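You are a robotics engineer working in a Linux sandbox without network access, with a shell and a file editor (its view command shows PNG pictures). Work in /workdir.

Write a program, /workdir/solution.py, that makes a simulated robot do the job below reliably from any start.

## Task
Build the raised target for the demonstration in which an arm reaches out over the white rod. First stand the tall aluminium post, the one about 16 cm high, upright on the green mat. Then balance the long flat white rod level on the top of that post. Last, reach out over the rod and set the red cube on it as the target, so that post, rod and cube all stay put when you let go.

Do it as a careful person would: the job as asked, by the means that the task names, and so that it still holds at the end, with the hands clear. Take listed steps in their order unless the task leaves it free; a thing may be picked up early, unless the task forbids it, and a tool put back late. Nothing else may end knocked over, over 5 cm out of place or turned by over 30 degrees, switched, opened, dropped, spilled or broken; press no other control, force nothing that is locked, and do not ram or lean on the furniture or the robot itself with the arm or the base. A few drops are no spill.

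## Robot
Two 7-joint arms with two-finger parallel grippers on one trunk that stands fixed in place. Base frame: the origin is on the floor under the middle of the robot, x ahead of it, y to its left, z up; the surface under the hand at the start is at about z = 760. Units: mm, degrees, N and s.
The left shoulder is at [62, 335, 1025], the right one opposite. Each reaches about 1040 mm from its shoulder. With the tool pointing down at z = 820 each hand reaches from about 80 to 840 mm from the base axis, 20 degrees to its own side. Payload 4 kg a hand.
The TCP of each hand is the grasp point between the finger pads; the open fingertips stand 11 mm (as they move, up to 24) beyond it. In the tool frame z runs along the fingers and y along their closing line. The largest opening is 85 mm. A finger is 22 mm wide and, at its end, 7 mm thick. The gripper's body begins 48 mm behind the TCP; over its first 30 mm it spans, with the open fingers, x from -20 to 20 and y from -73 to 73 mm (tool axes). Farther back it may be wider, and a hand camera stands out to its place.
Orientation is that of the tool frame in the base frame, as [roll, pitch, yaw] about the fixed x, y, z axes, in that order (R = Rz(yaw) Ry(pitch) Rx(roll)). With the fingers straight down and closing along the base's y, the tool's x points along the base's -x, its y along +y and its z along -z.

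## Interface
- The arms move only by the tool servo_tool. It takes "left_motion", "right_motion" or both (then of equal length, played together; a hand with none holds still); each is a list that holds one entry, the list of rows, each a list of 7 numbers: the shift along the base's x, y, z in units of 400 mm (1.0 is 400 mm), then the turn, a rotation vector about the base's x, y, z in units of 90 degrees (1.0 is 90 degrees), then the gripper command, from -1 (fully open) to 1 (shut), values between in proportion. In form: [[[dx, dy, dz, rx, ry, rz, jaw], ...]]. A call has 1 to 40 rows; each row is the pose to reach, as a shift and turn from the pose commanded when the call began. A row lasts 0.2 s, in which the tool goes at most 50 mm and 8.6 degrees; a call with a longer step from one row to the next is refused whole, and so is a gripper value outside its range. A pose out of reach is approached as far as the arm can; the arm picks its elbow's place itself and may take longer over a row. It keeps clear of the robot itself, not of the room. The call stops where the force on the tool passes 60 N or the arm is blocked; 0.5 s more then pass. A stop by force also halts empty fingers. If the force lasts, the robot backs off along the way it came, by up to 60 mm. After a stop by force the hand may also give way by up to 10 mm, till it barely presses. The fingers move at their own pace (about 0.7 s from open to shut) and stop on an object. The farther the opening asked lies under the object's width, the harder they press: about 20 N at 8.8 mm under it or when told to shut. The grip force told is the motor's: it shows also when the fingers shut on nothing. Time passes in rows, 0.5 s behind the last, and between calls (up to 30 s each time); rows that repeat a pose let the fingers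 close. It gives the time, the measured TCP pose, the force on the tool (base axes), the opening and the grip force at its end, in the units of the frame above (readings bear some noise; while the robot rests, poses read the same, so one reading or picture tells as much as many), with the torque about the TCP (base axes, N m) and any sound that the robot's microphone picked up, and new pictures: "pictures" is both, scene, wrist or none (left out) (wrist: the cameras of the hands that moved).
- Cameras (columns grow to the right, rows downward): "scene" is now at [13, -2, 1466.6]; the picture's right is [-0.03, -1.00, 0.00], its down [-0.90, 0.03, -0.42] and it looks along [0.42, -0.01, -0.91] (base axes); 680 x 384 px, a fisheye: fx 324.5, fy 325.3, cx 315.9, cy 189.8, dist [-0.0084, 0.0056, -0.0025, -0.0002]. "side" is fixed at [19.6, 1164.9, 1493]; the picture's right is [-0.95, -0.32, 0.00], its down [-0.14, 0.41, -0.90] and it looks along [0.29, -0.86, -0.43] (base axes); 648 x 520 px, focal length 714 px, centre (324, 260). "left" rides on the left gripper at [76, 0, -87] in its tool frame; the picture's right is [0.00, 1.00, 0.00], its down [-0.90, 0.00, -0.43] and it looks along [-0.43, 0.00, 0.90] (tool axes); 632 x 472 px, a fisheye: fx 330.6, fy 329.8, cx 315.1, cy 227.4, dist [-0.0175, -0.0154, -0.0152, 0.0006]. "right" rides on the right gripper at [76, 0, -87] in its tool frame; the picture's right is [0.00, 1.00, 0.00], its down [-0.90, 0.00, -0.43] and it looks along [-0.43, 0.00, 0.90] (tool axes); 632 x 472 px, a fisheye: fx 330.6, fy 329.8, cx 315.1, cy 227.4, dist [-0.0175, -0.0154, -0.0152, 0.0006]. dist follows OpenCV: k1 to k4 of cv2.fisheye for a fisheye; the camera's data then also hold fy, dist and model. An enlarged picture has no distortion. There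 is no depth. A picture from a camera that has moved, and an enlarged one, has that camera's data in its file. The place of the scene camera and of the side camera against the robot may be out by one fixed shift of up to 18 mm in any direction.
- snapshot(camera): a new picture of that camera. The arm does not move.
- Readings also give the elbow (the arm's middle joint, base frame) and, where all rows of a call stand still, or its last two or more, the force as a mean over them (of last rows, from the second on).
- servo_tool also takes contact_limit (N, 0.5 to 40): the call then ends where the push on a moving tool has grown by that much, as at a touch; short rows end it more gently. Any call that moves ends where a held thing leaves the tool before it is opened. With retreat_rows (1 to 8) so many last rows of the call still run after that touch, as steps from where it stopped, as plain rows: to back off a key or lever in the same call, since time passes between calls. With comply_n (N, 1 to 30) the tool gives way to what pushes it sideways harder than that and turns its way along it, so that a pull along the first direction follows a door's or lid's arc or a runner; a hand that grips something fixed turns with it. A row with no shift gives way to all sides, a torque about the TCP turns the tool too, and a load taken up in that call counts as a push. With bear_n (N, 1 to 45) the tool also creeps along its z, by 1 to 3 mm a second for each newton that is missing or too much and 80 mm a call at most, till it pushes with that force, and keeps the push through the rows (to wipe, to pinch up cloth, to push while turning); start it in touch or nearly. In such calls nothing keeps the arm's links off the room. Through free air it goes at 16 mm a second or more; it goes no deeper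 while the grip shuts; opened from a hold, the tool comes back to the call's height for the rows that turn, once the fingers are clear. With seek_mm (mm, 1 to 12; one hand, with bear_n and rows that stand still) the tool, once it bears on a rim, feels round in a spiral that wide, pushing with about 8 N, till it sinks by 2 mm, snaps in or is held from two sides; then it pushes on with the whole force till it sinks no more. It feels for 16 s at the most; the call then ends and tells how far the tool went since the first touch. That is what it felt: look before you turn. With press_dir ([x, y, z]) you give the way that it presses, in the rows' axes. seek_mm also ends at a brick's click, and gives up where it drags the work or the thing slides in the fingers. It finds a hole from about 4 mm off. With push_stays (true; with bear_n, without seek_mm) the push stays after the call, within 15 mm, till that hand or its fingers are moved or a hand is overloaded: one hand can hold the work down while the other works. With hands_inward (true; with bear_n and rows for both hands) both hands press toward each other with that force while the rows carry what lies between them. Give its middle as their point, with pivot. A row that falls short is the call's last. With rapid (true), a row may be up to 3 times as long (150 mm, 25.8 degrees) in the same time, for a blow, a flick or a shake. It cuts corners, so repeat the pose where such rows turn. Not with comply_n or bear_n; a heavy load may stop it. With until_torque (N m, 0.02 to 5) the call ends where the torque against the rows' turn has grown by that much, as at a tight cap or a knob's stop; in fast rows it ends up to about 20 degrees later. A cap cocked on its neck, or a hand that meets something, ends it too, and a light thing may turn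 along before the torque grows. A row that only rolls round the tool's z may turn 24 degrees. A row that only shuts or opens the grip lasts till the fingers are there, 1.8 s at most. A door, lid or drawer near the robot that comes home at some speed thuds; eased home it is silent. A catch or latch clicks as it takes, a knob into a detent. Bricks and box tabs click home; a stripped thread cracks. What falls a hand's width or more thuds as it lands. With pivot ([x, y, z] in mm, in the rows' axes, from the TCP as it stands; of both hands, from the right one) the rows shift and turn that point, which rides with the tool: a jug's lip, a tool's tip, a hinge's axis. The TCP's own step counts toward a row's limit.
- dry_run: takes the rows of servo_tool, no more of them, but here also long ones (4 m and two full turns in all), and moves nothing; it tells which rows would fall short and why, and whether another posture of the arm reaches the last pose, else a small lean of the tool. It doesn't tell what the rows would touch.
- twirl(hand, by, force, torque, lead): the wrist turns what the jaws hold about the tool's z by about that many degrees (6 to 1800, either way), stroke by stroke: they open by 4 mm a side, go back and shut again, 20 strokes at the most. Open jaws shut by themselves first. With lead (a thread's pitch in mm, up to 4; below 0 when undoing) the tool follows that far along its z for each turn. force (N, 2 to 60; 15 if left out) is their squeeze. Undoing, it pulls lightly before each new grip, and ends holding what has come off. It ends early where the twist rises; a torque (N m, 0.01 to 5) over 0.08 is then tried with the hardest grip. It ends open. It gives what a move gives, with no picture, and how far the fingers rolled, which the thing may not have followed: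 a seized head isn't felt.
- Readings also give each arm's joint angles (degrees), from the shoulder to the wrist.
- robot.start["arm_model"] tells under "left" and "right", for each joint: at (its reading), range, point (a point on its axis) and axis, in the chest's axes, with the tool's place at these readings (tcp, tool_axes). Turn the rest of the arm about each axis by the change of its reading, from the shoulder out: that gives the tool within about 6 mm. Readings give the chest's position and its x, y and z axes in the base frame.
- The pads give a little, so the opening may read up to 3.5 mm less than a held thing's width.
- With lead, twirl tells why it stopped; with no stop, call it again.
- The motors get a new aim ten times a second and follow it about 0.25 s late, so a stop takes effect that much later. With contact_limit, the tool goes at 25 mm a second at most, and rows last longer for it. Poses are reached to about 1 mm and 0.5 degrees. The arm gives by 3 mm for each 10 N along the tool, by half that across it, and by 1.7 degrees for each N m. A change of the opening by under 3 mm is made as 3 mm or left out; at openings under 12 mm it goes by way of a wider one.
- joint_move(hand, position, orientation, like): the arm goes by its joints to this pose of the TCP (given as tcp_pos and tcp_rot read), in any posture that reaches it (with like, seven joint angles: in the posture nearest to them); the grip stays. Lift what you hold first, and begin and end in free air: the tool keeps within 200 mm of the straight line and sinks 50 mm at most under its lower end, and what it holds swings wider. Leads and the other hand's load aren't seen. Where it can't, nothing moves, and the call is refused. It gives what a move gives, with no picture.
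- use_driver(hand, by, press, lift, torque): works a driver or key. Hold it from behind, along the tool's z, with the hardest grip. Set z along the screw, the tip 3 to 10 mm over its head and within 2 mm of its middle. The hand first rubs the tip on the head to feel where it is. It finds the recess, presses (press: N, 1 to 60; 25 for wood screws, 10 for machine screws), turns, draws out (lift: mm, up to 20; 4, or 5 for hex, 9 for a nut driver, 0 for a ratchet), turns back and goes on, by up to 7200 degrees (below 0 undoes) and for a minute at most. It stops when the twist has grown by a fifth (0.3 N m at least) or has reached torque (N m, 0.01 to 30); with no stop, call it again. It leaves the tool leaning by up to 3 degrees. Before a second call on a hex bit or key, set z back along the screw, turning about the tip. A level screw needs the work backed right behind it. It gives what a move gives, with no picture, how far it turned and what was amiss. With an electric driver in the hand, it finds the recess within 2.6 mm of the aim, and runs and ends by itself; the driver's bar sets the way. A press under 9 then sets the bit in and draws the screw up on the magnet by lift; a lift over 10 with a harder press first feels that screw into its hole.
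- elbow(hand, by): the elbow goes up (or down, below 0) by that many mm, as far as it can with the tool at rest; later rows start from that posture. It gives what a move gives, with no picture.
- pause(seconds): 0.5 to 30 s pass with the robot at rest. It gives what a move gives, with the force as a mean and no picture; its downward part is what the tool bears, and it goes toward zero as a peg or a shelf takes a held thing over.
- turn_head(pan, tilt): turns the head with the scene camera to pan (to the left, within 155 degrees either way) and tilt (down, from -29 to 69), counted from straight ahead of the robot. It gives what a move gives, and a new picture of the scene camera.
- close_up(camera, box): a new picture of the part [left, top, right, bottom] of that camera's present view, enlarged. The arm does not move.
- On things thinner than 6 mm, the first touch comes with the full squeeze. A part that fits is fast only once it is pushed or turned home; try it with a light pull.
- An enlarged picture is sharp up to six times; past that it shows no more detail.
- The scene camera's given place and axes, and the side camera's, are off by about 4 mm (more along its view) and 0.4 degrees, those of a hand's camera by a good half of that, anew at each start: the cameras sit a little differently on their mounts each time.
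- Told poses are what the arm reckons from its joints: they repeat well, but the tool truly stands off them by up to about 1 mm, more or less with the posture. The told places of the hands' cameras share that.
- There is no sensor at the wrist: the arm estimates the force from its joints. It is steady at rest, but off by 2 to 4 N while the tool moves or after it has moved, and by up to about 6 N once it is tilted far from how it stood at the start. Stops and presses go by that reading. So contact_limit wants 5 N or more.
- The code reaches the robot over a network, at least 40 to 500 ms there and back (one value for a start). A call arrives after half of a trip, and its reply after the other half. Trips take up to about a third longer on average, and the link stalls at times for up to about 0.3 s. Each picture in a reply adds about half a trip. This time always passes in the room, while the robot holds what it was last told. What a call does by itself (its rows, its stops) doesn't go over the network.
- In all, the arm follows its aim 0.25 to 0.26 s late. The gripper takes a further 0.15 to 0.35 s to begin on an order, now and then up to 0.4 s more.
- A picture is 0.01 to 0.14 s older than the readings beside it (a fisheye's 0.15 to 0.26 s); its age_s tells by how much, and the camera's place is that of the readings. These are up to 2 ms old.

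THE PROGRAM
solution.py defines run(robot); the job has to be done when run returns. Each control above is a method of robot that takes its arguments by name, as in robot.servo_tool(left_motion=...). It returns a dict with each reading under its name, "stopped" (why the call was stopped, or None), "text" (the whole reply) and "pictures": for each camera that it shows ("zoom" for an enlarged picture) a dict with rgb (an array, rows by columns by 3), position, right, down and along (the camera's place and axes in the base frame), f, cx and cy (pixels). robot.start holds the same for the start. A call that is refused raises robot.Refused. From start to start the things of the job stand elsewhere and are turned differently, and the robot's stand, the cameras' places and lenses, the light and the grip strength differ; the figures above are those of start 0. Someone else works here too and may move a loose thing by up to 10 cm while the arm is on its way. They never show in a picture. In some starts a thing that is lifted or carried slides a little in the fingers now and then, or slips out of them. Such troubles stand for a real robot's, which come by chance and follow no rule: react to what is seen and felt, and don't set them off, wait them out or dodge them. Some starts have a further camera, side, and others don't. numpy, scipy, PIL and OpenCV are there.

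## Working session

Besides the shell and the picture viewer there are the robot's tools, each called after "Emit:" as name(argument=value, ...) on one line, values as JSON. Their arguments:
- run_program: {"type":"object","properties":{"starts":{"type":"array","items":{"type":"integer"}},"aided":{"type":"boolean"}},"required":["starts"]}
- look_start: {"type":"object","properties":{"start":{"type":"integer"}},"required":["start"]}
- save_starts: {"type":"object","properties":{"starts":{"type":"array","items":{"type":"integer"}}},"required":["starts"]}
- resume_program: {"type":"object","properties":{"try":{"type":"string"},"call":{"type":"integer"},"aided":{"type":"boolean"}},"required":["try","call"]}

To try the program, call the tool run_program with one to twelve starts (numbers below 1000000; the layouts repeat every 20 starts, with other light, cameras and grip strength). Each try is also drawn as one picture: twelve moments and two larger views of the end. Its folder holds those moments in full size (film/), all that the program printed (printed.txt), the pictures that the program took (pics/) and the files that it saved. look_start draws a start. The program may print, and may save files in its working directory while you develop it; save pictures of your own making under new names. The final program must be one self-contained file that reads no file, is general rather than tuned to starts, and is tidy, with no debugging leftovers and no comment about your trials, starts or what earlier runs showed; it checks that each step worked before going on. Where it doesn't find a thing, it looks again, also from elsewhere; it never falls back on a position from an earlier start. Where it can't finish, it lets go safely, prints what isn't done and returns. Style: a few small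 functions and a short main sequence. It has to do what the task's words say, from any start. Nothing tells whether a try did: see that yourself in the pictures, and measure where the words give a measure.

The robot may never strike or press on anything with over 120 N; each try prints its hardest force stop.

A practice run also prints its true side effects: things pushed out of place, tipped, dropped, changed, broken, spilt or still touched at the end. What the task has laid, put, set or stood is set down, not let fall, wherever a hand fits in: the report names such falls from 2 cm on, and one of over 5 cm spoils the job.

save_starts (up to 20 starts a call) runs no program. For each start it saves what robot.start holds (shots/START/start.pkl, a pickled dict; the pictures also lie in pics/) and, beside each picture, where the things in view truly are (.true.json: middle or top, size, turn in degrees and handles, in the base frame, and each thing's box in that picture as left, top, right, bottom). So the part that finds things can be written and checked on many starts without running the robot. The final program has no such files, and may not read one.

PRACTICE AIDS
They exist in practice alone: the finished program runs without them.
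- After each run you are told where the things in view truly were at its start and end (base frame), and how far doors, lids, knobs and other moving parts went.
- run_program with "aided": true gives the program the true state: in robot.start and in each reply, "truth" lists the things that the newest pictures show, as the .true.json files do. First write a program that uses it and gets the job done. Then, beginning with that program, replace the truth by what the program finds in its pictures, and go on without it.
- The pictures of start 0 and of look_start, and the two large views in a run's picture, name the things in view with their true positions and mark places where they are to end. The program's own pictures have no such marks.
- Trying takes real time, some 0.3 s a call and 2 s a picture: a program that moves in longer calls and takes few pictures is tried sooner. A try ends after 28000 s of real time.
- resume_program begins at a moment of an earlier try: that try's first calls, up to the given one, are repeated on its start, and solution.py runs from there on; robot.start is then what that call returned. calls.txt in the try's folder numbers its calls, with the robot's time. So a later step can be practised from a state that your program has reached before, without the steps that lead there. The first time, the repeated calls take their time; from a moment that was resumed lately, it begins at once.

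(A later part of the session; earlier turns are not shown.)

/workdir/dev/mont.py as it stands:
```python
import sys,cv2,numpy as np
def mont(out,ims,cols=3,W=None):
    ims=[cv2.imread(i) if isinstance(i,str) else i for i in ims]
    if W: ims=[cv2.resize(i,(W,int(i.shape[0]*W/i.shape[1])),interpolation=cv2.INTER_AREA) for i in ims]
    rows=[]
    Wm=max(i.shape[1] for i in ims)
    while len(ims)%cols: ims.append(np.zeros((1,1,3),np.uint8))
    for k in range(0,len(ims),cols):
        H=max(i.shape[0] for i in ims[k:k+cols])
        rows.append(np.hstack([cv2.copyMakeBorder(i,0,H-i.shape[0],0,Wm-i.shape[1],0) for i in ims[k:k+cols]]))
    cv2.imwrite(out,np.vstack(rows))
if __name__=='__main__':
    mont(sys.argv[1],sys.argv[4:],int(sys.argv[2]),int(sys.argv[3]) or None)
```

```bash
cd /workdir; ls -la . dev runs; cat dev/core.py
```

```text
.:
total 44
drwxr-xr-x  7 agent agent  4096 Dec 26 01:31 .
drwxr-xr-x 22 root  root   4096 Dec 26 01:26 ..
drwxr-xr-x  2 agent agent  4096 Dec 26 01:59 dev
drwxr-xr-x  2 agent agent  4096 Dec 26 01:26 pics
drwxr-xr-x 10 agent agent  4096 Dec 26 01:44 runs
drwxr-xr-x 22 agent agent  4096 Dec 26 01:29 shots
-rw-r--r--  1 agent agent 15239 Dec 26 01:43 solution.py
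drwxr-xr-x  3 agent agent  4096 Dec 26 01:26 start0

dev:
total 35464
drwxr-xr-x 2 agent agent    4096 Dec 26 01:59 .
drwxr-xr-x 7 agent agent    4096 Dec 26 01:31 ..
-rw-r--r-- 1 agent agent 1357465 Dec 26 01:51 a.png
-rw-r--r-- 1 agent agent   15239 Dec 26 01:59 aided.py
-rw-r--r-- 1 agent agent    9228 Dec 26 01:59 core.py
-rw-r--r-- 1 agent agent    1312 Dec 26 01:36 geo.py
-rw-r--r-- 1 agent agent 2696786 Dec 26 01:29 m_left_0.png
-rw-r--r-- 1 agent agent 2559909 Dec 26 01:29 m_left_1.png
-rw-r--r-- 1 agent agent 2551868 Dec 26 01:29 m_left_2.png
-rw-r--r-- 1 agent agent  752465 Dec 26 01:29 m_left_3.png
-rw-r--r-- 1 agent agent 2425404 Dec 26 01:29 m_right_0.png
-rw-r--r-- 1 agent agent 2439026 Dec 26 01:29 m_right_1.png
-rw-r--r-- 1 agent agent 2542758 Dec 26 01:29 m_right_2.png
-rw-r--r-- 1 agent agent  751887 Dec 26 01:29 m_right_3.png
-rw-r--r-- 1 agent agent 2317093 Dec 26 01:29 m_scene_0.png
-rw-r--r-- 1 agent agent 2569466 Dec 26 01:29 m_scene_1.png
-rw-r--r-- 1 agent agent 2336171 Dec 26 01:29 m_scene_2.png
-rw-r--r-- 1 agent agent  836737 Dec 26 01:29 m_scene_3.png
-rw-r--r-- 1 agent agent 3068285 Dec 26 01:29 m_side_0.png
-rw-r--r-- 1 agent agent 3122950 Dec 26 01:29 m_side_1.png
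-rw-r--r-- 1 agent agent 2879716 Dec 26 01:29 m_side_2.png
-rw-r--r-- 1 agent agent  994476 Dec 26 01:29 m_side_3.png
-rw-r--r-- 1 agent agent     679 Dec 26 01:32 mont.py
-rw-r--r-- 1 agent agent    1146 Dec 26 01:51 rect.py
-rw-r--r-- 1 agent agent     469 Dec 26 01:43 show.py
-rw-r--r-- 1 agent agent     636 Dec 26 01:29 summ.py
-rw-r--r-- 1 agent agent    1096 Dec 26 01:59 tg.py
-rw-r--r-- 1 agent agent    1544 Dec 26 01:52 tl.py
-rw-r--r-- 1 agent agent    6343 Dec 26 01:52 vis.py

runs:
total 40
drwxr-xr-x 10 agent agent 4096 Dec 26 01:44 .
drwxr-xr-x  7 agent agent 4096 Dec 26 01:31 ..
drwxr-xr-x  4 agent agent 4096 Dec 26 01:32 002_start1
drwxr-xr-x  4 agent agent 4096 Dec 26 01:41 003_start0
drwxr-xr-x  4 agent agent 4096 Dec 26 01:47 004_start1
drwxr-xr-x  4 agent agent 4096 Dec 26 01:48 004_start10
drwxr-xr-x  4 agent agent 4096 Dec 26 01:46 004_start2
drwxr-xr-x  4 agent agent 4096 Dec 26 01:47 004_start3
drwxr-xr-x  4 agent agent 4096 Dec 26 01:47 004_start4
drwxr-xr-x  4 agent agent 4096 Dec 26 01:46 004_start7
"""Stand the post on the mat, balance the rod on the post and set the cube on the rod.

A pose is [x, y, z, yaw, pitch] in mm and degrees, the pitch tipping the top toward the yaw.
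A hand's x points to its camera and its z up the wrist; the rod is long in x, the post in z.
"""
import itertools

import cv2
import numpy as np
from scipy.spatial.transform import Rotation

TABLE, MAT = 760.0, 763.0
TRAVEL_HEIGHT = 1040.0
SHOULDERS = {"right": np.array([62.0, -335, 1025]), "left": np.array([62.0, 335, 1025])}
SIZES = {"post": (40, 40, 160), "rod": (454, 40, 8), "cube": (30, 30, 30)}
LEANS = {"post": (0, 20, 40, 55, 70, 85), "rod": (0, 12, 24), "cube": (0, 15, 30, 45, 55)}
LEAST_SCORE = {"post": 0.45, "rod": 0.3, "rod middle": 0.25, "cube": 0.5}
RANDOM = np.random.default_rng(0)


class Setback(Exception):
    """A step did not work, and the table has to be looked at anew."""


def require(condition, complaint):
    if not condition:
        raise Setback(complaint)


# Poses

def wrap(angle, period=360):
    return (angle + period / 2) % period - period / 2


def axes(pose):
    return Rotation.from_euler("yz", pose[..., :2:-1], degrees=True)


def shifted(pose, own=(0, 0, 0), up=0):
    return np.r_[pose[:3] + axes(pose).apply(own) + [0, 0, up], pose[3:]]


def at_height(pose, z):
    return np.r_[pose[:2], z, pose[3:]]


def carried(rider, old, new):
    """Where the rider gets to as something fixed to it goes from the old pose to the new."""
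    offset = axes(old).inv().apply(rider[:3] - old[:3])
    return np.r_[shifted(new, offset)[:3], rider[3:] + new[3:] - old[3:]]


def apart(a, b):
    return np.linalg.norm(a[..., :2] - b[..., :2], axis=-1)


def half_height(kind, pitch):
    length, _, height = SIZES[kind]
    return (length * np.abs(np.sin(np.radians(pitch))) + height * np.abs(np.cos(np.radians(pitch)))) / 2


def corners(kind, pose, margin):
    box = np.array(list(itertools.product((-1, 1), repeat=3))) * (np.array(SIZES[kind]) / 2 + margin)
    return pose[:3] + axes(pose).apply(box)


# Vision: the edges of a thing's known shape are fitted to those in a picture

def edge(line, normal, spacing, behind=(0, 0, 0), signed=True):
    """Samples of a line with its bright side on the left, seen while `behind` faces away."""
    rows = []
    for a, b in zip(np.array(line[:-1], float), np.array(line[1:], float)):
        length = np.linalg.norm(b - a)
        count = max(1, round(length / spacing))
        rows += [[*(a + (b - a) * (i + 0.5) / count), *(b - a) / length, *normal, *behind, signed]
                 for i in range(count)]
    return np.array(rows)


def copies(edges, axis, angles):
    turns = [Rotation.from_euler(axis, angle, degrees=True) for angle in angles]
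    return np.vstack([np.c_[turn.apply(edges[:, :12].reshape(-1, 3)).reshape(-1, 12), edges[:, 12]]
                      for turn in turns])


def post_edges():
    slot = [(20, -4.1), (15.7, -4.1), (15.7, -10), (13.2, -10), (7.8, -4.4)]
    slot += [(x, -y) for x, y in slot[::-1]]
    hole = [(12.8, 12.8), (12.8, 17.8), (17.8, 17.8), (17.8, 12.8), (12.8, 12.8)]
    bore = [(0, 3.4), (2.4, 2.4), (3.4, 0)]
    end = [edge([(x, y, 80) for x, y in line], (0, 0, 1), 4) for line in (slot, hole, bore)]
    side = [edge([(20, -4.1, -78), (20, -4.1, 78)], (1, 0, 0), 8),
            edge([(20, 19.6, -78), (20, 19.6, 78)], (1, 0, 0), 16, signed=False),
            edge([(20, -19, 80), (20, -5, 80)], (1, 0, 0), 7, signed=False),
            edge([(20, 5, 80), (20, 19, 80)], (1, 0, 0), 7, signed=False)]
    return copies(copies(np.vstack(end + side), "z", (0, 90, 180, 270)), "x", (0, 180))


def rod_edges():
    side = edge([(-205, -20, 4), (205, -20, 4)], (0, 0, 1), 5)
    end = edge([(227, -18, -1), (227, 18, -1)], (0, 0, 1), 2)
    return copies(np.vstack([side, end]), "z", (0, 180))


def cube_edges():
    outline = edge([(-13, -14.8, 14.8), (13, -14.8, 14.8)], (0, 0, 1), 4, behind=(0, -1, 0))
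    face = copies(outline, "z", (0, 90, 180, 270))
    return np.vstack([copies(face, "x", (0, 90, 180, 270)), copies(face, "y", (90, 270))])


EDGES = {"post": post_edges(), "rod": rod_edges(), "cube": cube_edges()}
EDGES["rod middle"] = EDGES["rod"][np.abs(EDGES["rod"][:, 0]) < 110]


def camera_axes(picture):
    return np.array([picture["right"], picture["down"], picture["along"]])


def pixels(picture, x, y, z):
    """Columns and rows of points that are given in the camera's axes."""
    if picture.get("model") == "fisheye":
        radius = np.sqrt(x * x + y * y) + 1e-6
        angle = np.arctan2(radius, z)
        scale = angle * np.polyval(np.float32([*picture["dist"][::-1], 1]), angle * angle) / radius
    else:
        scale = 1 / np.maximum(z, 1)
    return (picture["cx"] + picture["f"] * x * scale,
            picture["cy"] + picture.get("fy", picture["f"]) * y * scale)


def project(picture, points):
    local = (points - picture["position"]) @ camera_axes(picture).T
    return np.stack(pixels(picture, *np.moveaxis(local, -1, 0)), -1).astype(np.float32)


def sample(image, picture, points):
    return cv2.remap(np.float32(image), project(picture, points), None, cv2.INTER_LINEAR)


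def green(picture):
    r, g, b = np.moveaxis(cv2.GaussianBlur(np.float32(picture["rgb"]), (0, 0), 1), -1, 0)
    return (g > 1.5 * r + 8) & (g > 0.75 * b)


def edge_field(picture, model, pose, blur_mm):
    """The picture's gradient, scaled so that faint edges count almost as much as strong ones."""
    r, g, b = np.moveaxis(np.float32(picture["rgb"]), -1, 0)
    if model == "cube":
        image = 0.15 * np.clip(2.5 * (r - np.maximum(g, b)) / (r + 12) - 0.3, 0, 1)
    else:
        image = np.log(r + g + b + 45)
    blur = max(0.9, blur_mm * picture["f"] / np.linalg.norm(pose[:3] - picture["position"]))
    field = blur * np.dstack(np.gradient(cv2.GaussianBlur(image, (0, 0), blur))[::-1])
    peak = cv2.dilate(np.linalg.norm(field, axis=2), np.ones((2 * int(blur) + 3,) * 2))
    return np.float32(field / (peak[..., None] + 0.008))


def match(picture, field, edges, poses):
    """For each pose, how well the edges lie on those of the picture: 1 at best, 0 by chance."""
    turn = np.float32(camera_axes(picture) @ axes(poses).as_matrix()).swapaxes(0, 1)
    centre = np.float32(camera_axes(picture) @ (poses[:, :3] - picture["position"]).T)[..., None]
    point, tangent, normal, behind = (turn @ np.float32(edges[:, i:i + 3].T) for i in (0, 3, 6, 9))
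    point += centre
    u, v = pixels(picture, *point)
    du, dv = np.subtract(pixels(picture, *(point + tangent)), (u, v))
    gu, gv = np.moveaxis(cv2.remap(field, u, v, cv2.INTER_LINEAR), -1, 0)
    across, along = (gu * dv - gv * du, gu * du + gv * dv) / (np.sqrt(du * du + dv * dv) + 1e-6)
    fit = np.where(edges[:, 12] > 0, across, np.abs(across) - np.abs(along))
    sight = point / np.linalg.norm(centre, axis=0)
    weight = np.clip(-5 * (sight * normal).sum(0), 0, 1) * ((sight * behind).sum(0) >= 0)
    return (fit * weight).sum(1) / (weight.sum(1) + 1e-6)


def scattered(pose, offsets):
    """The poses at these offsets (along, across, up, yaw, pitch) from a pose."""
    turn = Rotation.from_euler("z", pose[3], degrees=True)
    return pose + np.c_[turn.apply(offsets[:, :3]), offsets[:, 3:]]


def refine(picture, model, guess, limits):
    """The score and pose of the best fit within the limits (along, across, up, yaw, pitch)."""
    mean, cover = np.zeros(5), np.eye(5) / 4
    for blur in (2.5, 1.2, 0.5):
        field = edge_field(picture, model, guess, blur)
        cover = cover + np.eye(5) / 200
        for count in (400, 160, 160, 160, 160, 160):
            trials = np.clip(RANDOM.multivariate_normal(mean, cover, count), -1, 1)
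            best = trials[match(picture, field, EDGES[model], scattered(guess, trials * limits)).argsort()[-16:]]
            cover = 0.3 * cover + 0.7 * (best - mean).T @ (best - mean) / len(best)
            mean = best.mean(0)
    pose = scattered(guess, mean[None] * limits)
    return match(picture, field, EDGES[model], pose)[0], pose[0]


def shortlist(picture, model, poses):
    """The few distinct ones among many poses that fit the picture best."""
    field = edge_field(picture, model, poses.mean(0), 2.5)
    for samples, keep in ((16 if model == "rod" else 48, 2000), (300, 100)):
        edges = RANDOM.permutation(EDGES[model])[:samples]
        parts = np.array_split(poses, len(poses) // 1000 + 1)
        poses = poses[np.concatenate([match(picture, field, edges, p) for p in parts]).argsort()[:-keep:-1]]
    chosen = []
    while len(poses) and len(chosen) < 4:
        chosen.append(poses[0])
        poses = poses[apart(poses, poses[0]) > 20]
    return chosen


def resting_poses(kind, middle, extent, floor, pitches, count):
    """Random poses of a thing whose lowest edge is on the floor, within extent of middle."""
    xy = middle[:2] + np.array(extent) * RANDOM.uniform(-1, 1, (count, 2))
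    pitch = RANDOM.uniform(*pitches, count)
    return np.c_[xy, floor + half_height(kind, pitch), RANDOM.uniform(-180, 180, count), pitch]


def best_fit(picture, kind, poses, limits):
    fits = [refine(picture, kind, guess, limits) for guess in shortlist(picture, kind, poses)]
    return sorted(fits, key=lambda fit: -fit[0])
```

```bash
cd /workdir; cat dev/aided.py; cat dev/tg.py; cat dev/show.py
```

```text
import pickle
import cv2
import numpy as np
from scipy.spatial.transform import Rotation

TABLE = 760.0
MAT = TABLE + 3
SHOULDER = {"left": np.array([62.0, 335, 1025]), "right": np.array([62.0, -335, 1025])}
SIZE = {"post": (40, 40, 160), "rod": (454, 40, 8), "cube": (30, 30, 30)}
NAMES = {"post": "aluminium profile post", "rod": "white rod", "cube": "red cube"}
TRAVEL_Z = 1040.0
LOG = []

def wrap(a, period=360.0):
    return (a + period / 2) % period - period / 2

def heading(yaw):
    return np.array([np.cos(np.radians(yaw)), np.sin(np.radians(yaw)), 0.0])

def axes(pose):
    return Rotation.from_euler("xyz", [180, -pose[4], pose[3]], degrees=True)

def shifted(pose, tool=(0, 0, 0), up=0.0):
    return np.r_[pose[:3] + axes(pose).apply(tool) + [0, 0, up], pose[3:]]

class Hand:
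    def __init__(self, robot, name):
        self.robot, self.name, self.jaw = robot, name, -1.0
        self.side = np.sign(SHOULDER[name][1])
        self.pose = np.array([0, 0, 0, -120 * self.side, 0])
        self.note(robot.start)

    def note(self, reply):
        self.reply = reply
        self.turn = Rotation.from_euler("xyz", reply[self.name + "_tcp_rot"], degrees=True)
        _, y, z = self.turn.as_matrix().T
        yaw = self.pose[3] + wrap(np.degrees(np.arctan2(y[0], -y[1])) - self.pose[3])
        tilt = np.degrees(np.arctan2(z @ heading(yaw), -z[2]))
        self.pose = np.r_[reply[self.name + "_tcp_pos"], yaw, tilt]
        self.width = reply[self.name + "_gripper_width"]

    def motion(self, poses):
        rows, last = [], np.zeros(3)
        for pose in poses:
            turn = (axes(pose) * self.turn.inv()).as_rotvec(degrees=True)
            other = turn * (1 - 360 / max(np.linalg.norm(turn), 1e-6))
            last = min(turn, other, key=lambda v: np.linalg.norm(v - last))
            rows.append([*(pose[:3] - self.pose[:3]) / 400, *last / 90, self.jaw])
        return {self.name + "_motion": [np.array(rows).tolist()]}

    def can_follow(self, path):
        poses, last = [], self.pose
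        for pose in path:
            n = int(np.abs(pose - last)[3:].max() // 45) + 1
            poses += list(np.linspace(last, pose, n + 1)[1:])
            last = pose
        text = self.robot.dry_run(**self.motion(poses))["text"]
        print('   dry', self.name, path[3].round(), text[:200])
        return "fall short" not in text

    def move(self, goal, step=45.0, **options):
        way = goal - self.pose
        n = int(1.5 * max(np.linalg.norm(way[:3]) / step, np.linalg.norm(way[3:]) / 7.5)) + 1
        s = np.linspace(0, 1, n + 1)[1:, None]
        poses = self.pose + way * s * s * (3 - 2 * s)
        for part in np.array_split(poses, (n + 29) // 30):
            reply = self.robot.servo_tool(**self.motion(part), **options)
            self.pose = part[len(part) // 2 if reply["stopped"] else -1]
            self.note(reply)
            if reply["stopped"]:
                break
            low = 1200 - reply[self.name + "_elbow"][2]
            if low > 0:
                self.note(self.robot.elbow(hand=self.name, by=low + 150)); self.say("ELBOW %d" % low, self.pose)
        self.say('move', goal)
        return not reply["stopped"]

    def feel(self, goal, limit=7):
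        n = min(40, int(np.linalg.norm((goal - self.pose)[:3]) / 1.2) + 1)
        self.note(self.robot.servo_tool(**self.motion(np.linspace(self.pose, goal, n + 1)[1:]), contact_limit=limit))
        self.say('feel', goal)
        return self.reply["stopped"]

    def grip(self, opening):
        self.jaw = 1 - 2 * opening / 85
        rows = [[0, 0, 0, 0, 0, 0, self.jaw]] * 4
        self.note(self.robot.servo_tool(**{self.name + "_motion": [rows]}))
        self.say('grip', self.pose)

    def say(self, what, goal):
        r, n = self.reply, self.name
        print(f"{r['clock']:6.1f} {n} {what} {goal.round(1)} err {(self.pose-goal).round(1)} w {self.width} g {r[n+'_grip_force']} F {r[n+'_contact_force']} q {np.round(r[n+'_joint angles']).astype(int)} e {r[n+'_elbow'][2]:.0f}", (r['stopped'] or '')[:130])

    def route(self, goal):
        z = max(TRAVEL_Z, goal[2])
        back = shifted(self.pose, (0, 0, -max(0, z - self.pose[2])))
        back[2] = max(back[2], z)
        over = shifted(goal, (0, 0, -0.5 * (z - goal[2])))
        over[2] = z
        return [back, over, goal]

    def travel(self, goal):
        return all(self.move(p) for p in self.route(goal) if np.abs(p - self.pose).max() > 2)

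    def park(self):
        goal = np.array([380, 580 * self.side, 1080, 0, 0])
        if np.abs(goal - self.pose).max() > 10:
            self.travel(goal)
            try:
                self.note(self.robot.joint_move(hand=self.name, position=goal[:3].tolist(), orientation=[180, 0, 0], like=[-38, 13, 0, 88, 0, 78, 38]))
            except self.robot.Refused as e:
                print("REFUSED", e)
            self.say("joint", goal)

def project(p, P):
    x, y, z = np.moveaxis((P - p["position"]) @ np.array([p["right"], p["down"], p["along"]]).T, -1, 0)
    if p.get("model") == "fisheye":
        r = np.hypot(x, y) + 1e-9
        t = np.arctan2(r, z)
        s = t * np.polyval([*p["dist"][::-1], 1], t * t) / r
    else:
        s = 1 / z
    return np.stack([p["cx"] + p["f"] * x * s, p["cy"] + p.get("fy", p["f"]) * y * s], -1)

def sample(image, p, P):
    uv = project(p, P).astype(np.float32)
    return cv2.remap(image, uv, None, cv2.INTER_LINEAR)

def grid(x0, x1, y0, y1, z, step):
    X, Y = np.meshgrid(np.arange(x0, x1, step), np.arange(y0, y1, step), indexing="ij")
    return np.stack([X, Y, np.full(X.shape, z)], -1)

def green(rgb):
    r, g, b = np.moveaxis(cv2.GaussianBlur(rgb, (0, 0), 1).astype(float), -1, 0)
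    return (g > 1.5 * r + 8) & (g > 0.75 * b)

def hand_balls(pose, opening):
    w = opening / 2
    balls = np.array([(0, s * y, z, r) for s in (-1, 1) for y, z, r in ((w + 4, 8, 13), (w + 14, -28, 22), (45, -60, 28))]
                     + [(0, 0, -110, 42), (-48, 0, -100, 28), (80, 0, -98, 25), (58, 25, -155, 26), (58, -25, -155, 26),
                        (0, 0, -170, 46), (0, 0, -240, 48), (0, 0, -310, 55)], float)
    return pose[:3] + axes(pose).apply(balls[:, :3]), balls[:, 3]

def thing_balls(kind, t):
    n = SIZE[kind][0] if kind == "rod" else SIZE[kind][2]
    s = np.linspace(-n / 2 + 15, n / 2 - 15, n // 20)[:, None]
    return t[:3] + s * (heading(t[3]) if kind == "rod" else np.array([0, 0, 1])), {"post": 28, "rod": 21, "cube": 23}[kind]

class Job:
    def __init__(self, robot):
        self.robot = robot
        self.hands = [Hand(robot, n) for n in ("right", "left")]
        self.things = {}

    def shot(self, cam, tag, zoom=None, hand=None):
        r = self.robot.snapshot(camera=cam)
        p = r["pictures"][cam]
        T = {t["name"]: t for t in r["truth"] if "key" not in t["name"]}
        extra = {k: v for k, v in r.items() if "tcp" in k or "width" in k}
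        LOG.append(dict(tag=tag, cam=cam, pic=p, truth=T, **extra))
        if zoom is not None:
            uv = project(p, zoom); lo, hi = uv.min(0), uv.max(0)
            box = np.clip(np.r_[lo, hi], 0, np.tile(p["rgb"].shape[1::-1], 2))
            z = self.robot.close_up(camera=cam, box=[int(v) for v in box])["pictures"]["zoom"]
            LOG.append(dict(tag=tag + "_zoom", cam=cam, pic=z, truth=T, **extra))
        for k, n in NAMES.items():
            if n in T:
                new = np.r_[T[n]["centre"], T[n]["yaw"], T[n]["tilt"]]
                if k not in self.things or np.abs(new - self.things[k]).max() > 1.5:
                    print("   truth", tag, k, new)
                self.things[k] = new
        return p

    def survey(self):
        for h in self.hands:
            h.park()
        self.view = self.shot("scene", "survey", grid(200, 1101, -400, 451, TABLE, 50).reshape(-1, 3))
        rgb = self.view["rgb"]
        grey = rgb.mean(2)
        level = np.median(sample(grey, self.view, grid(250, 500, -250, 400, TABLE, 10)))
        self.clutter = cv2.GaussianBlur(((grey < 0.5 * level) & ~green(rgb)).astype(np.float32), (0, 0), 4)

    def cost(self, hand, pose, ignore, opening=70):
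        wrist = shifted(pose, (0, 0, -310))[:3] - SHOULDER[hand.name]
        d = np.linalg.norm(wrist)
        cost = max(0, d - 680) + 50 * max(0, d - 730) + max(0, 330 - d)
        C, R = hand_balls(pose, opening)
        for k, t in self.things.items():
            if k not in ignore:
                P, r = thing_balls(k, t)
                gap = (np.linalg.norm(C[:, None] - P, axis=2) - R[:, None] - r).min()
                cost += 0.3 * max(0, 30 - gap) ** 2
        cost += 20 * sample(self.clutter, self.view, C[None]).sum()
        return cost

    def own_yaw(self, hand, pose):
        way = pose[:2] - SHOULDER[hand.name][:2]
        ahead = np.degrees(np.arctan2(way[1], way[0]))
        return np.r_[pose[:3], ahead + wrap(pose[3] - ahead), pose[4]], abs(wrap(pose[3] - ahead))

    def spot(self):
        G = grid(350, 1100, -350, 550, MAT, 4)
        mask = (sample(green(self.view["rgb"]).astype(np.float32), self.view, G) > 0.5).astype(np.uint8)
        room = 4 * cv2.distanceTransform(cv2.morphologyEx(mask, cv2.MORPH_CLOSE, np.ones((3, 3))), cv2.DIST_L2, 5)
        far = lambda P: np.linalg.norm(G[..., None, :2] - np.atleast_2d(P)[:, :2], axis=-1).min(-1)
        cost = far(np.array(list(SHOULDER.values()))) + 20 * np.maximum(0, 62 - room)
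        cost += np.maximum(0, 220 - far(self.things["cube"])) + 2 * np.maximum(0, 140 - far(self.things["rod"]))
        return G.reshape(-1, 3)[cost.argmin()]

    def grasp(self, kind, t, yaw, tilt):
        if kind == "post":
            return np.r_[t[:2], t[2] + 80 - 24, yaw, tilt]
        if kind == "rod":
            return np.r_[t[:2], t[2] - 4 + 24.5, yaw, 0]
        a = np.radians(tilt)
        return shifted(np.r_[t[:2], t[2] - 4 + 9 * np.cos(a) + 11 * np.sin(a), yaw, tilt], (0, 0, -15))

    def look_pose(self, kind, g):
        return g + [0, 0, 235, 0, 18] if kind == "rod" else shifted(g, (0, 0, -110))

    def plan(self, kind, target):
        t = self.things[kind]
        options = []
        for hand in self.hands:
            for tilt in {"post": (0, 20, 40, 55, 70, 85), "rod": (0,), "cube": (0, 15, 30, 45)}[kind]:
                picks, places = [], []
                for yaw in t[3] + np.arange(0, 360, 180 if kind == "rod" else 90):
                    g, off = self.own_yaw(hand, self.grasp(kind, t, yaw, tilt))
                    picks.append((sum(self.cost(hand, p, [kind]) for p in (g, self.look_pose(kind, g))) + 0.1 * off + 2 * max(0, off - 130), g))
                for yaw in target[3] + (np.array([0, 180]) if kind == "cube" else np.arange(0, 360, 15)):
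                    p, off = self.own_yaw(hand, self.grasp(kind, target, yaw, tilt))
                    c = self.cost(hand, shifted(p, up=40), ["post", "rod", "cube"] if kind != "post" else [kind]) + 0.1 * off + 2 * max(0, off - 130)
                    if kind == "rod":
                        P, _ = thing_balls("rod", np.r_[target[:3], yaw])
                        c += 2 * max(0, 170 - np.linalg.norm(P[:, :2] - self.things["cube"][:2], axis=1).min()) + 60 * abs(heading(yaw)[0])
                    places.append((c, p))
                options += [(a + b + 0.6 * tilt + 0.15 * abs(g[3] - p[3]), hand, g, p) for a, g in picks for b, p in sorted(places, key=lambda o: o[0])[:2]]
        for c, hand, g, p in sorted(options, key=lambda o: o[0])[:20]:
            z = self.carry_z(kind, g, p)
            if hand.can_follow(hand.route(self.look_pose(kind, g)) + [g, np.r_[g[:2], z, g[3:]], np.r_[p[:2], z, p[3:]], p]):
                print("PLAN", kind, round(c), hand.name, g.round(), p.round())
                return hand, g, p
        raise RuntimeError("no plan")

    def carry_z(self, kind, g, p):
        return g[2] + 80 if kind == "post" else max(g[2], p[2]) + 40

    def transfer(self, kind, target):
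        hand, g, p = self.plan(kind, target)
        def aim():
            t = self.things[kind]
            return self.grasp(kind, t, g[3] + wrap(t[3] - g[3], 180 if kind == "rod" else 90), g[4])
        hand.jaw = -1 if kind == "post" else -0.6
        hand.travel(self.look_pose(kind, g))
        self.shot(hand.name, kind + "_look")
        if np.linalg.norm((aim() - g)[:3]) > 10:
            print("MOVED"); return False
        hand.move(shifted(g, (0, 0, -55)))
        self.shot(hand.name, kind + "_near")
        if np.linalg.norm((aim() - g)[:3]) > 10:
            print("MOVED"); return False
        g = aim()
        hand.move(shifted(g, (0, 0, -5 if kind == "rod" else 0)), contact_limit=8)
        self.shot(hand.name, kind + "_at")
        if np.linalg.norm((aim() - g)[:3]) > 10:
            print("MOVED"); return False
        if kind == "rod":
            hand.grip(56)
            hand.feel(shifted(g, up=-10))
            hand.move(shifted(hand.pose, up=3.5))
            g = hand.pose
        hand.grip(0)
        z = self.carry_z(kind, g, p)
        if not hand.move(np.r_[g[:2], z, g[3:]], 25): return False
        self.shot(hand.name, kind + "_lifted")
        if kind == "rod":
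            side = shifted(np.r_[p[:2], z, p[3:]], (-50, 0, 0))
            side[:3] += 60 * heading(p[3] + 90) * -np.sign(heading(p[3] + 90)[0])
            if not (hand.move(np.r_[side[:3], g[3:]], 30) and hand.move(side)): return False
            self.shot(hand.name, kind + "_beside")
        if not hand.move(np.r_[p[:2], z, p[3:]], 30): return False
        if not hand.move(shifted(p, up=20), 20): return False
        self.shot(hand.name, kind + "_held")
        if kind == "rod":
            P, _ = thing_balls("rod", self.things["rod"])
            self.shot("scene", kind + "_held", (P[:, None] + [[50, 50, 0], [-50, -50, 0], [50, -50, 0], [-50, 50, 0]]).reshape(-1, 3))
        hand.feel(shifted(p, up=-8))
        self.shot(hand.name, kind + "_down")
        hand.grip(65 if kind != "cube" else 52)
        hand.move(shifted(hand.pose, (0, 0, -90)), 20)
        self.shot(hand.name, kind + "_left")
        return True

def run(robot):
    np.set_printoptions(suppress=True, linewidth=200)
    job = Job(robot)
    try:
        robot.turn_head(pan=0, tilt=53)
        job.survey()
        for kind in ("post", "rod", "cube"):
            for attempt in range(4):
                if kind == "post":
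                    target = np.r_[job.spot() + [0, 0, 80], 0]
                elif kind == "rod":
                    target = np.r_[job.things["post"][:3] + [0, 0, 84], 0]
                else:
                    target = np.r_[job.things["post"][:2], job.things["rod"][2] + 13, job.things["rod"][3]]
                ok = job.transfer(kind, target)
                if not ok:
                    for h in job.hands:
                        if h.jaw > 0.9:
                            job.shot(h.name, kind + "_lost"); h.grip(85)
                job.survey()
                if ok:
                    break
                if job.things[kind][4] > 10 and kind == "post": return
            c = job.things["post"][:3]
            job.shot("scene", kind + "_done", c + np.array([[x, y, z] for x in (-70, 70) for y in (-70, 70) for z in (-90, 110)]))
    finally:
        pickle.dump(LOG, open("log.pkl", "wb"))
import sys,pickle,time,glob,re,json; sys.path.insert(0,'dev')
from core import *
np.set_printoptions(suppress=True,precision=0,linewidth=200)
N={"post": "aluminium profile post", "rod": "white rod", "cube": "red cube"}
k=sys.argv[1]; cases=[]
for f in sorted(glob.glob('runs/00[34]*/log.pkl')):
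    L=pickle.load(open(f,'rb'))
    cases+=[(f[9:-8]+e['tag'][6:],e['pic'],L[0]['truth']) for e in L[:2]]
if len(sys.argv)>2:
  cases=[]
  for s in range(20):
    T={t['name']:t for f in glob.glob(f'shots/{s}/pics/*.true.json') for t in json.load(open(f))['things']}
    cases.append((str(s),pickle.load(open(f'shots/{s}/start.pkl','rb'))['pictures']['scene'],T))
for name,p,T in cases:
    t=T[N[k]]; t=np.r_[t['centre'],t['yaw'],0]; t0=time.time()
    poses=resting_poses(k,np.array([640,0]),(460,650),TABLE,(0,0),{'post':150000,'rod':300000,'cube':100000}[k])
    fits=best_fit(p,k,poses,{'post':(25,25,20,25,0),'rod':(120,12,22,3,0),'cube':(12,12,8,45,0)}[k])
    print('%-14s %.1fs'%(name,time.time()-t0),' | '.join('%.2f %s'%(s,('OK%d'%apart(q,t) if apart(q,t)<35 else q[:2])) for s,q in fits))
import sys,pickle,cv2,re
sys.path.insert(0,'dev')
from mont import mont
L=pickle.load(open(sys.argv[1]+'/log.pkl','rb'))
pat=sys.argv[2] if len(sys.argv)>2 else '.'
ims=[]
for i,e in enumerate(L):
    if re.search(pat,e['tag']):
        im=e['pic']['rgb'][:,:,::-1].copy(); cv2.putText(im,f"{i} {e['tag']} {e['cam']}",(5,25),0,.9,(0,0,255),2); ims.append(im)
mont('dev/a.png',ims,int(sys.argv[3]) if len(sys.argv)>3 else 4,int(sys.argv[4]) if len(sys.argv)>4 else 440)
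```

```bash
cd /workdir; python dev/show.py runs/004_start1 'survey' 3 640; cat dev/mont.py
```

```text
import sys,cv2,numpy as np
def mont(out,ims,cols=3,W=None):
    ims=[cv2.imread(i) if isinstance(i,str) else i for i in ims]
    if W: ims=[cv2.resize(i,(W,int(i.shape[0]*W/i.shape[1])),interpolation=cv2.INTER_AREA) for i in ims]
    rows=[]
    Wm=max(i.shape[1] for i in ims)
    while len(ims)%cols: ims.append(np.zeros((1,1,3),np.uint8))
    for k in range(0,len(ims),cols):
        H=max(i.shape[0] for i in ims[k:k+cols])
        rows.append(np.hstack([cv2.copyMakeBorder(i,0,H-i.shape[0],0,Wm-i.shape[1],0) for i in ims[k:k+cols]]))
    cv2.imwrite(out,np.vstack(rows))
if __name__=='__main__':
    mont(sys.argv[1],sys.argv[4:],int(sys.argv[2]),int(sys.argv[3]) or None)
```

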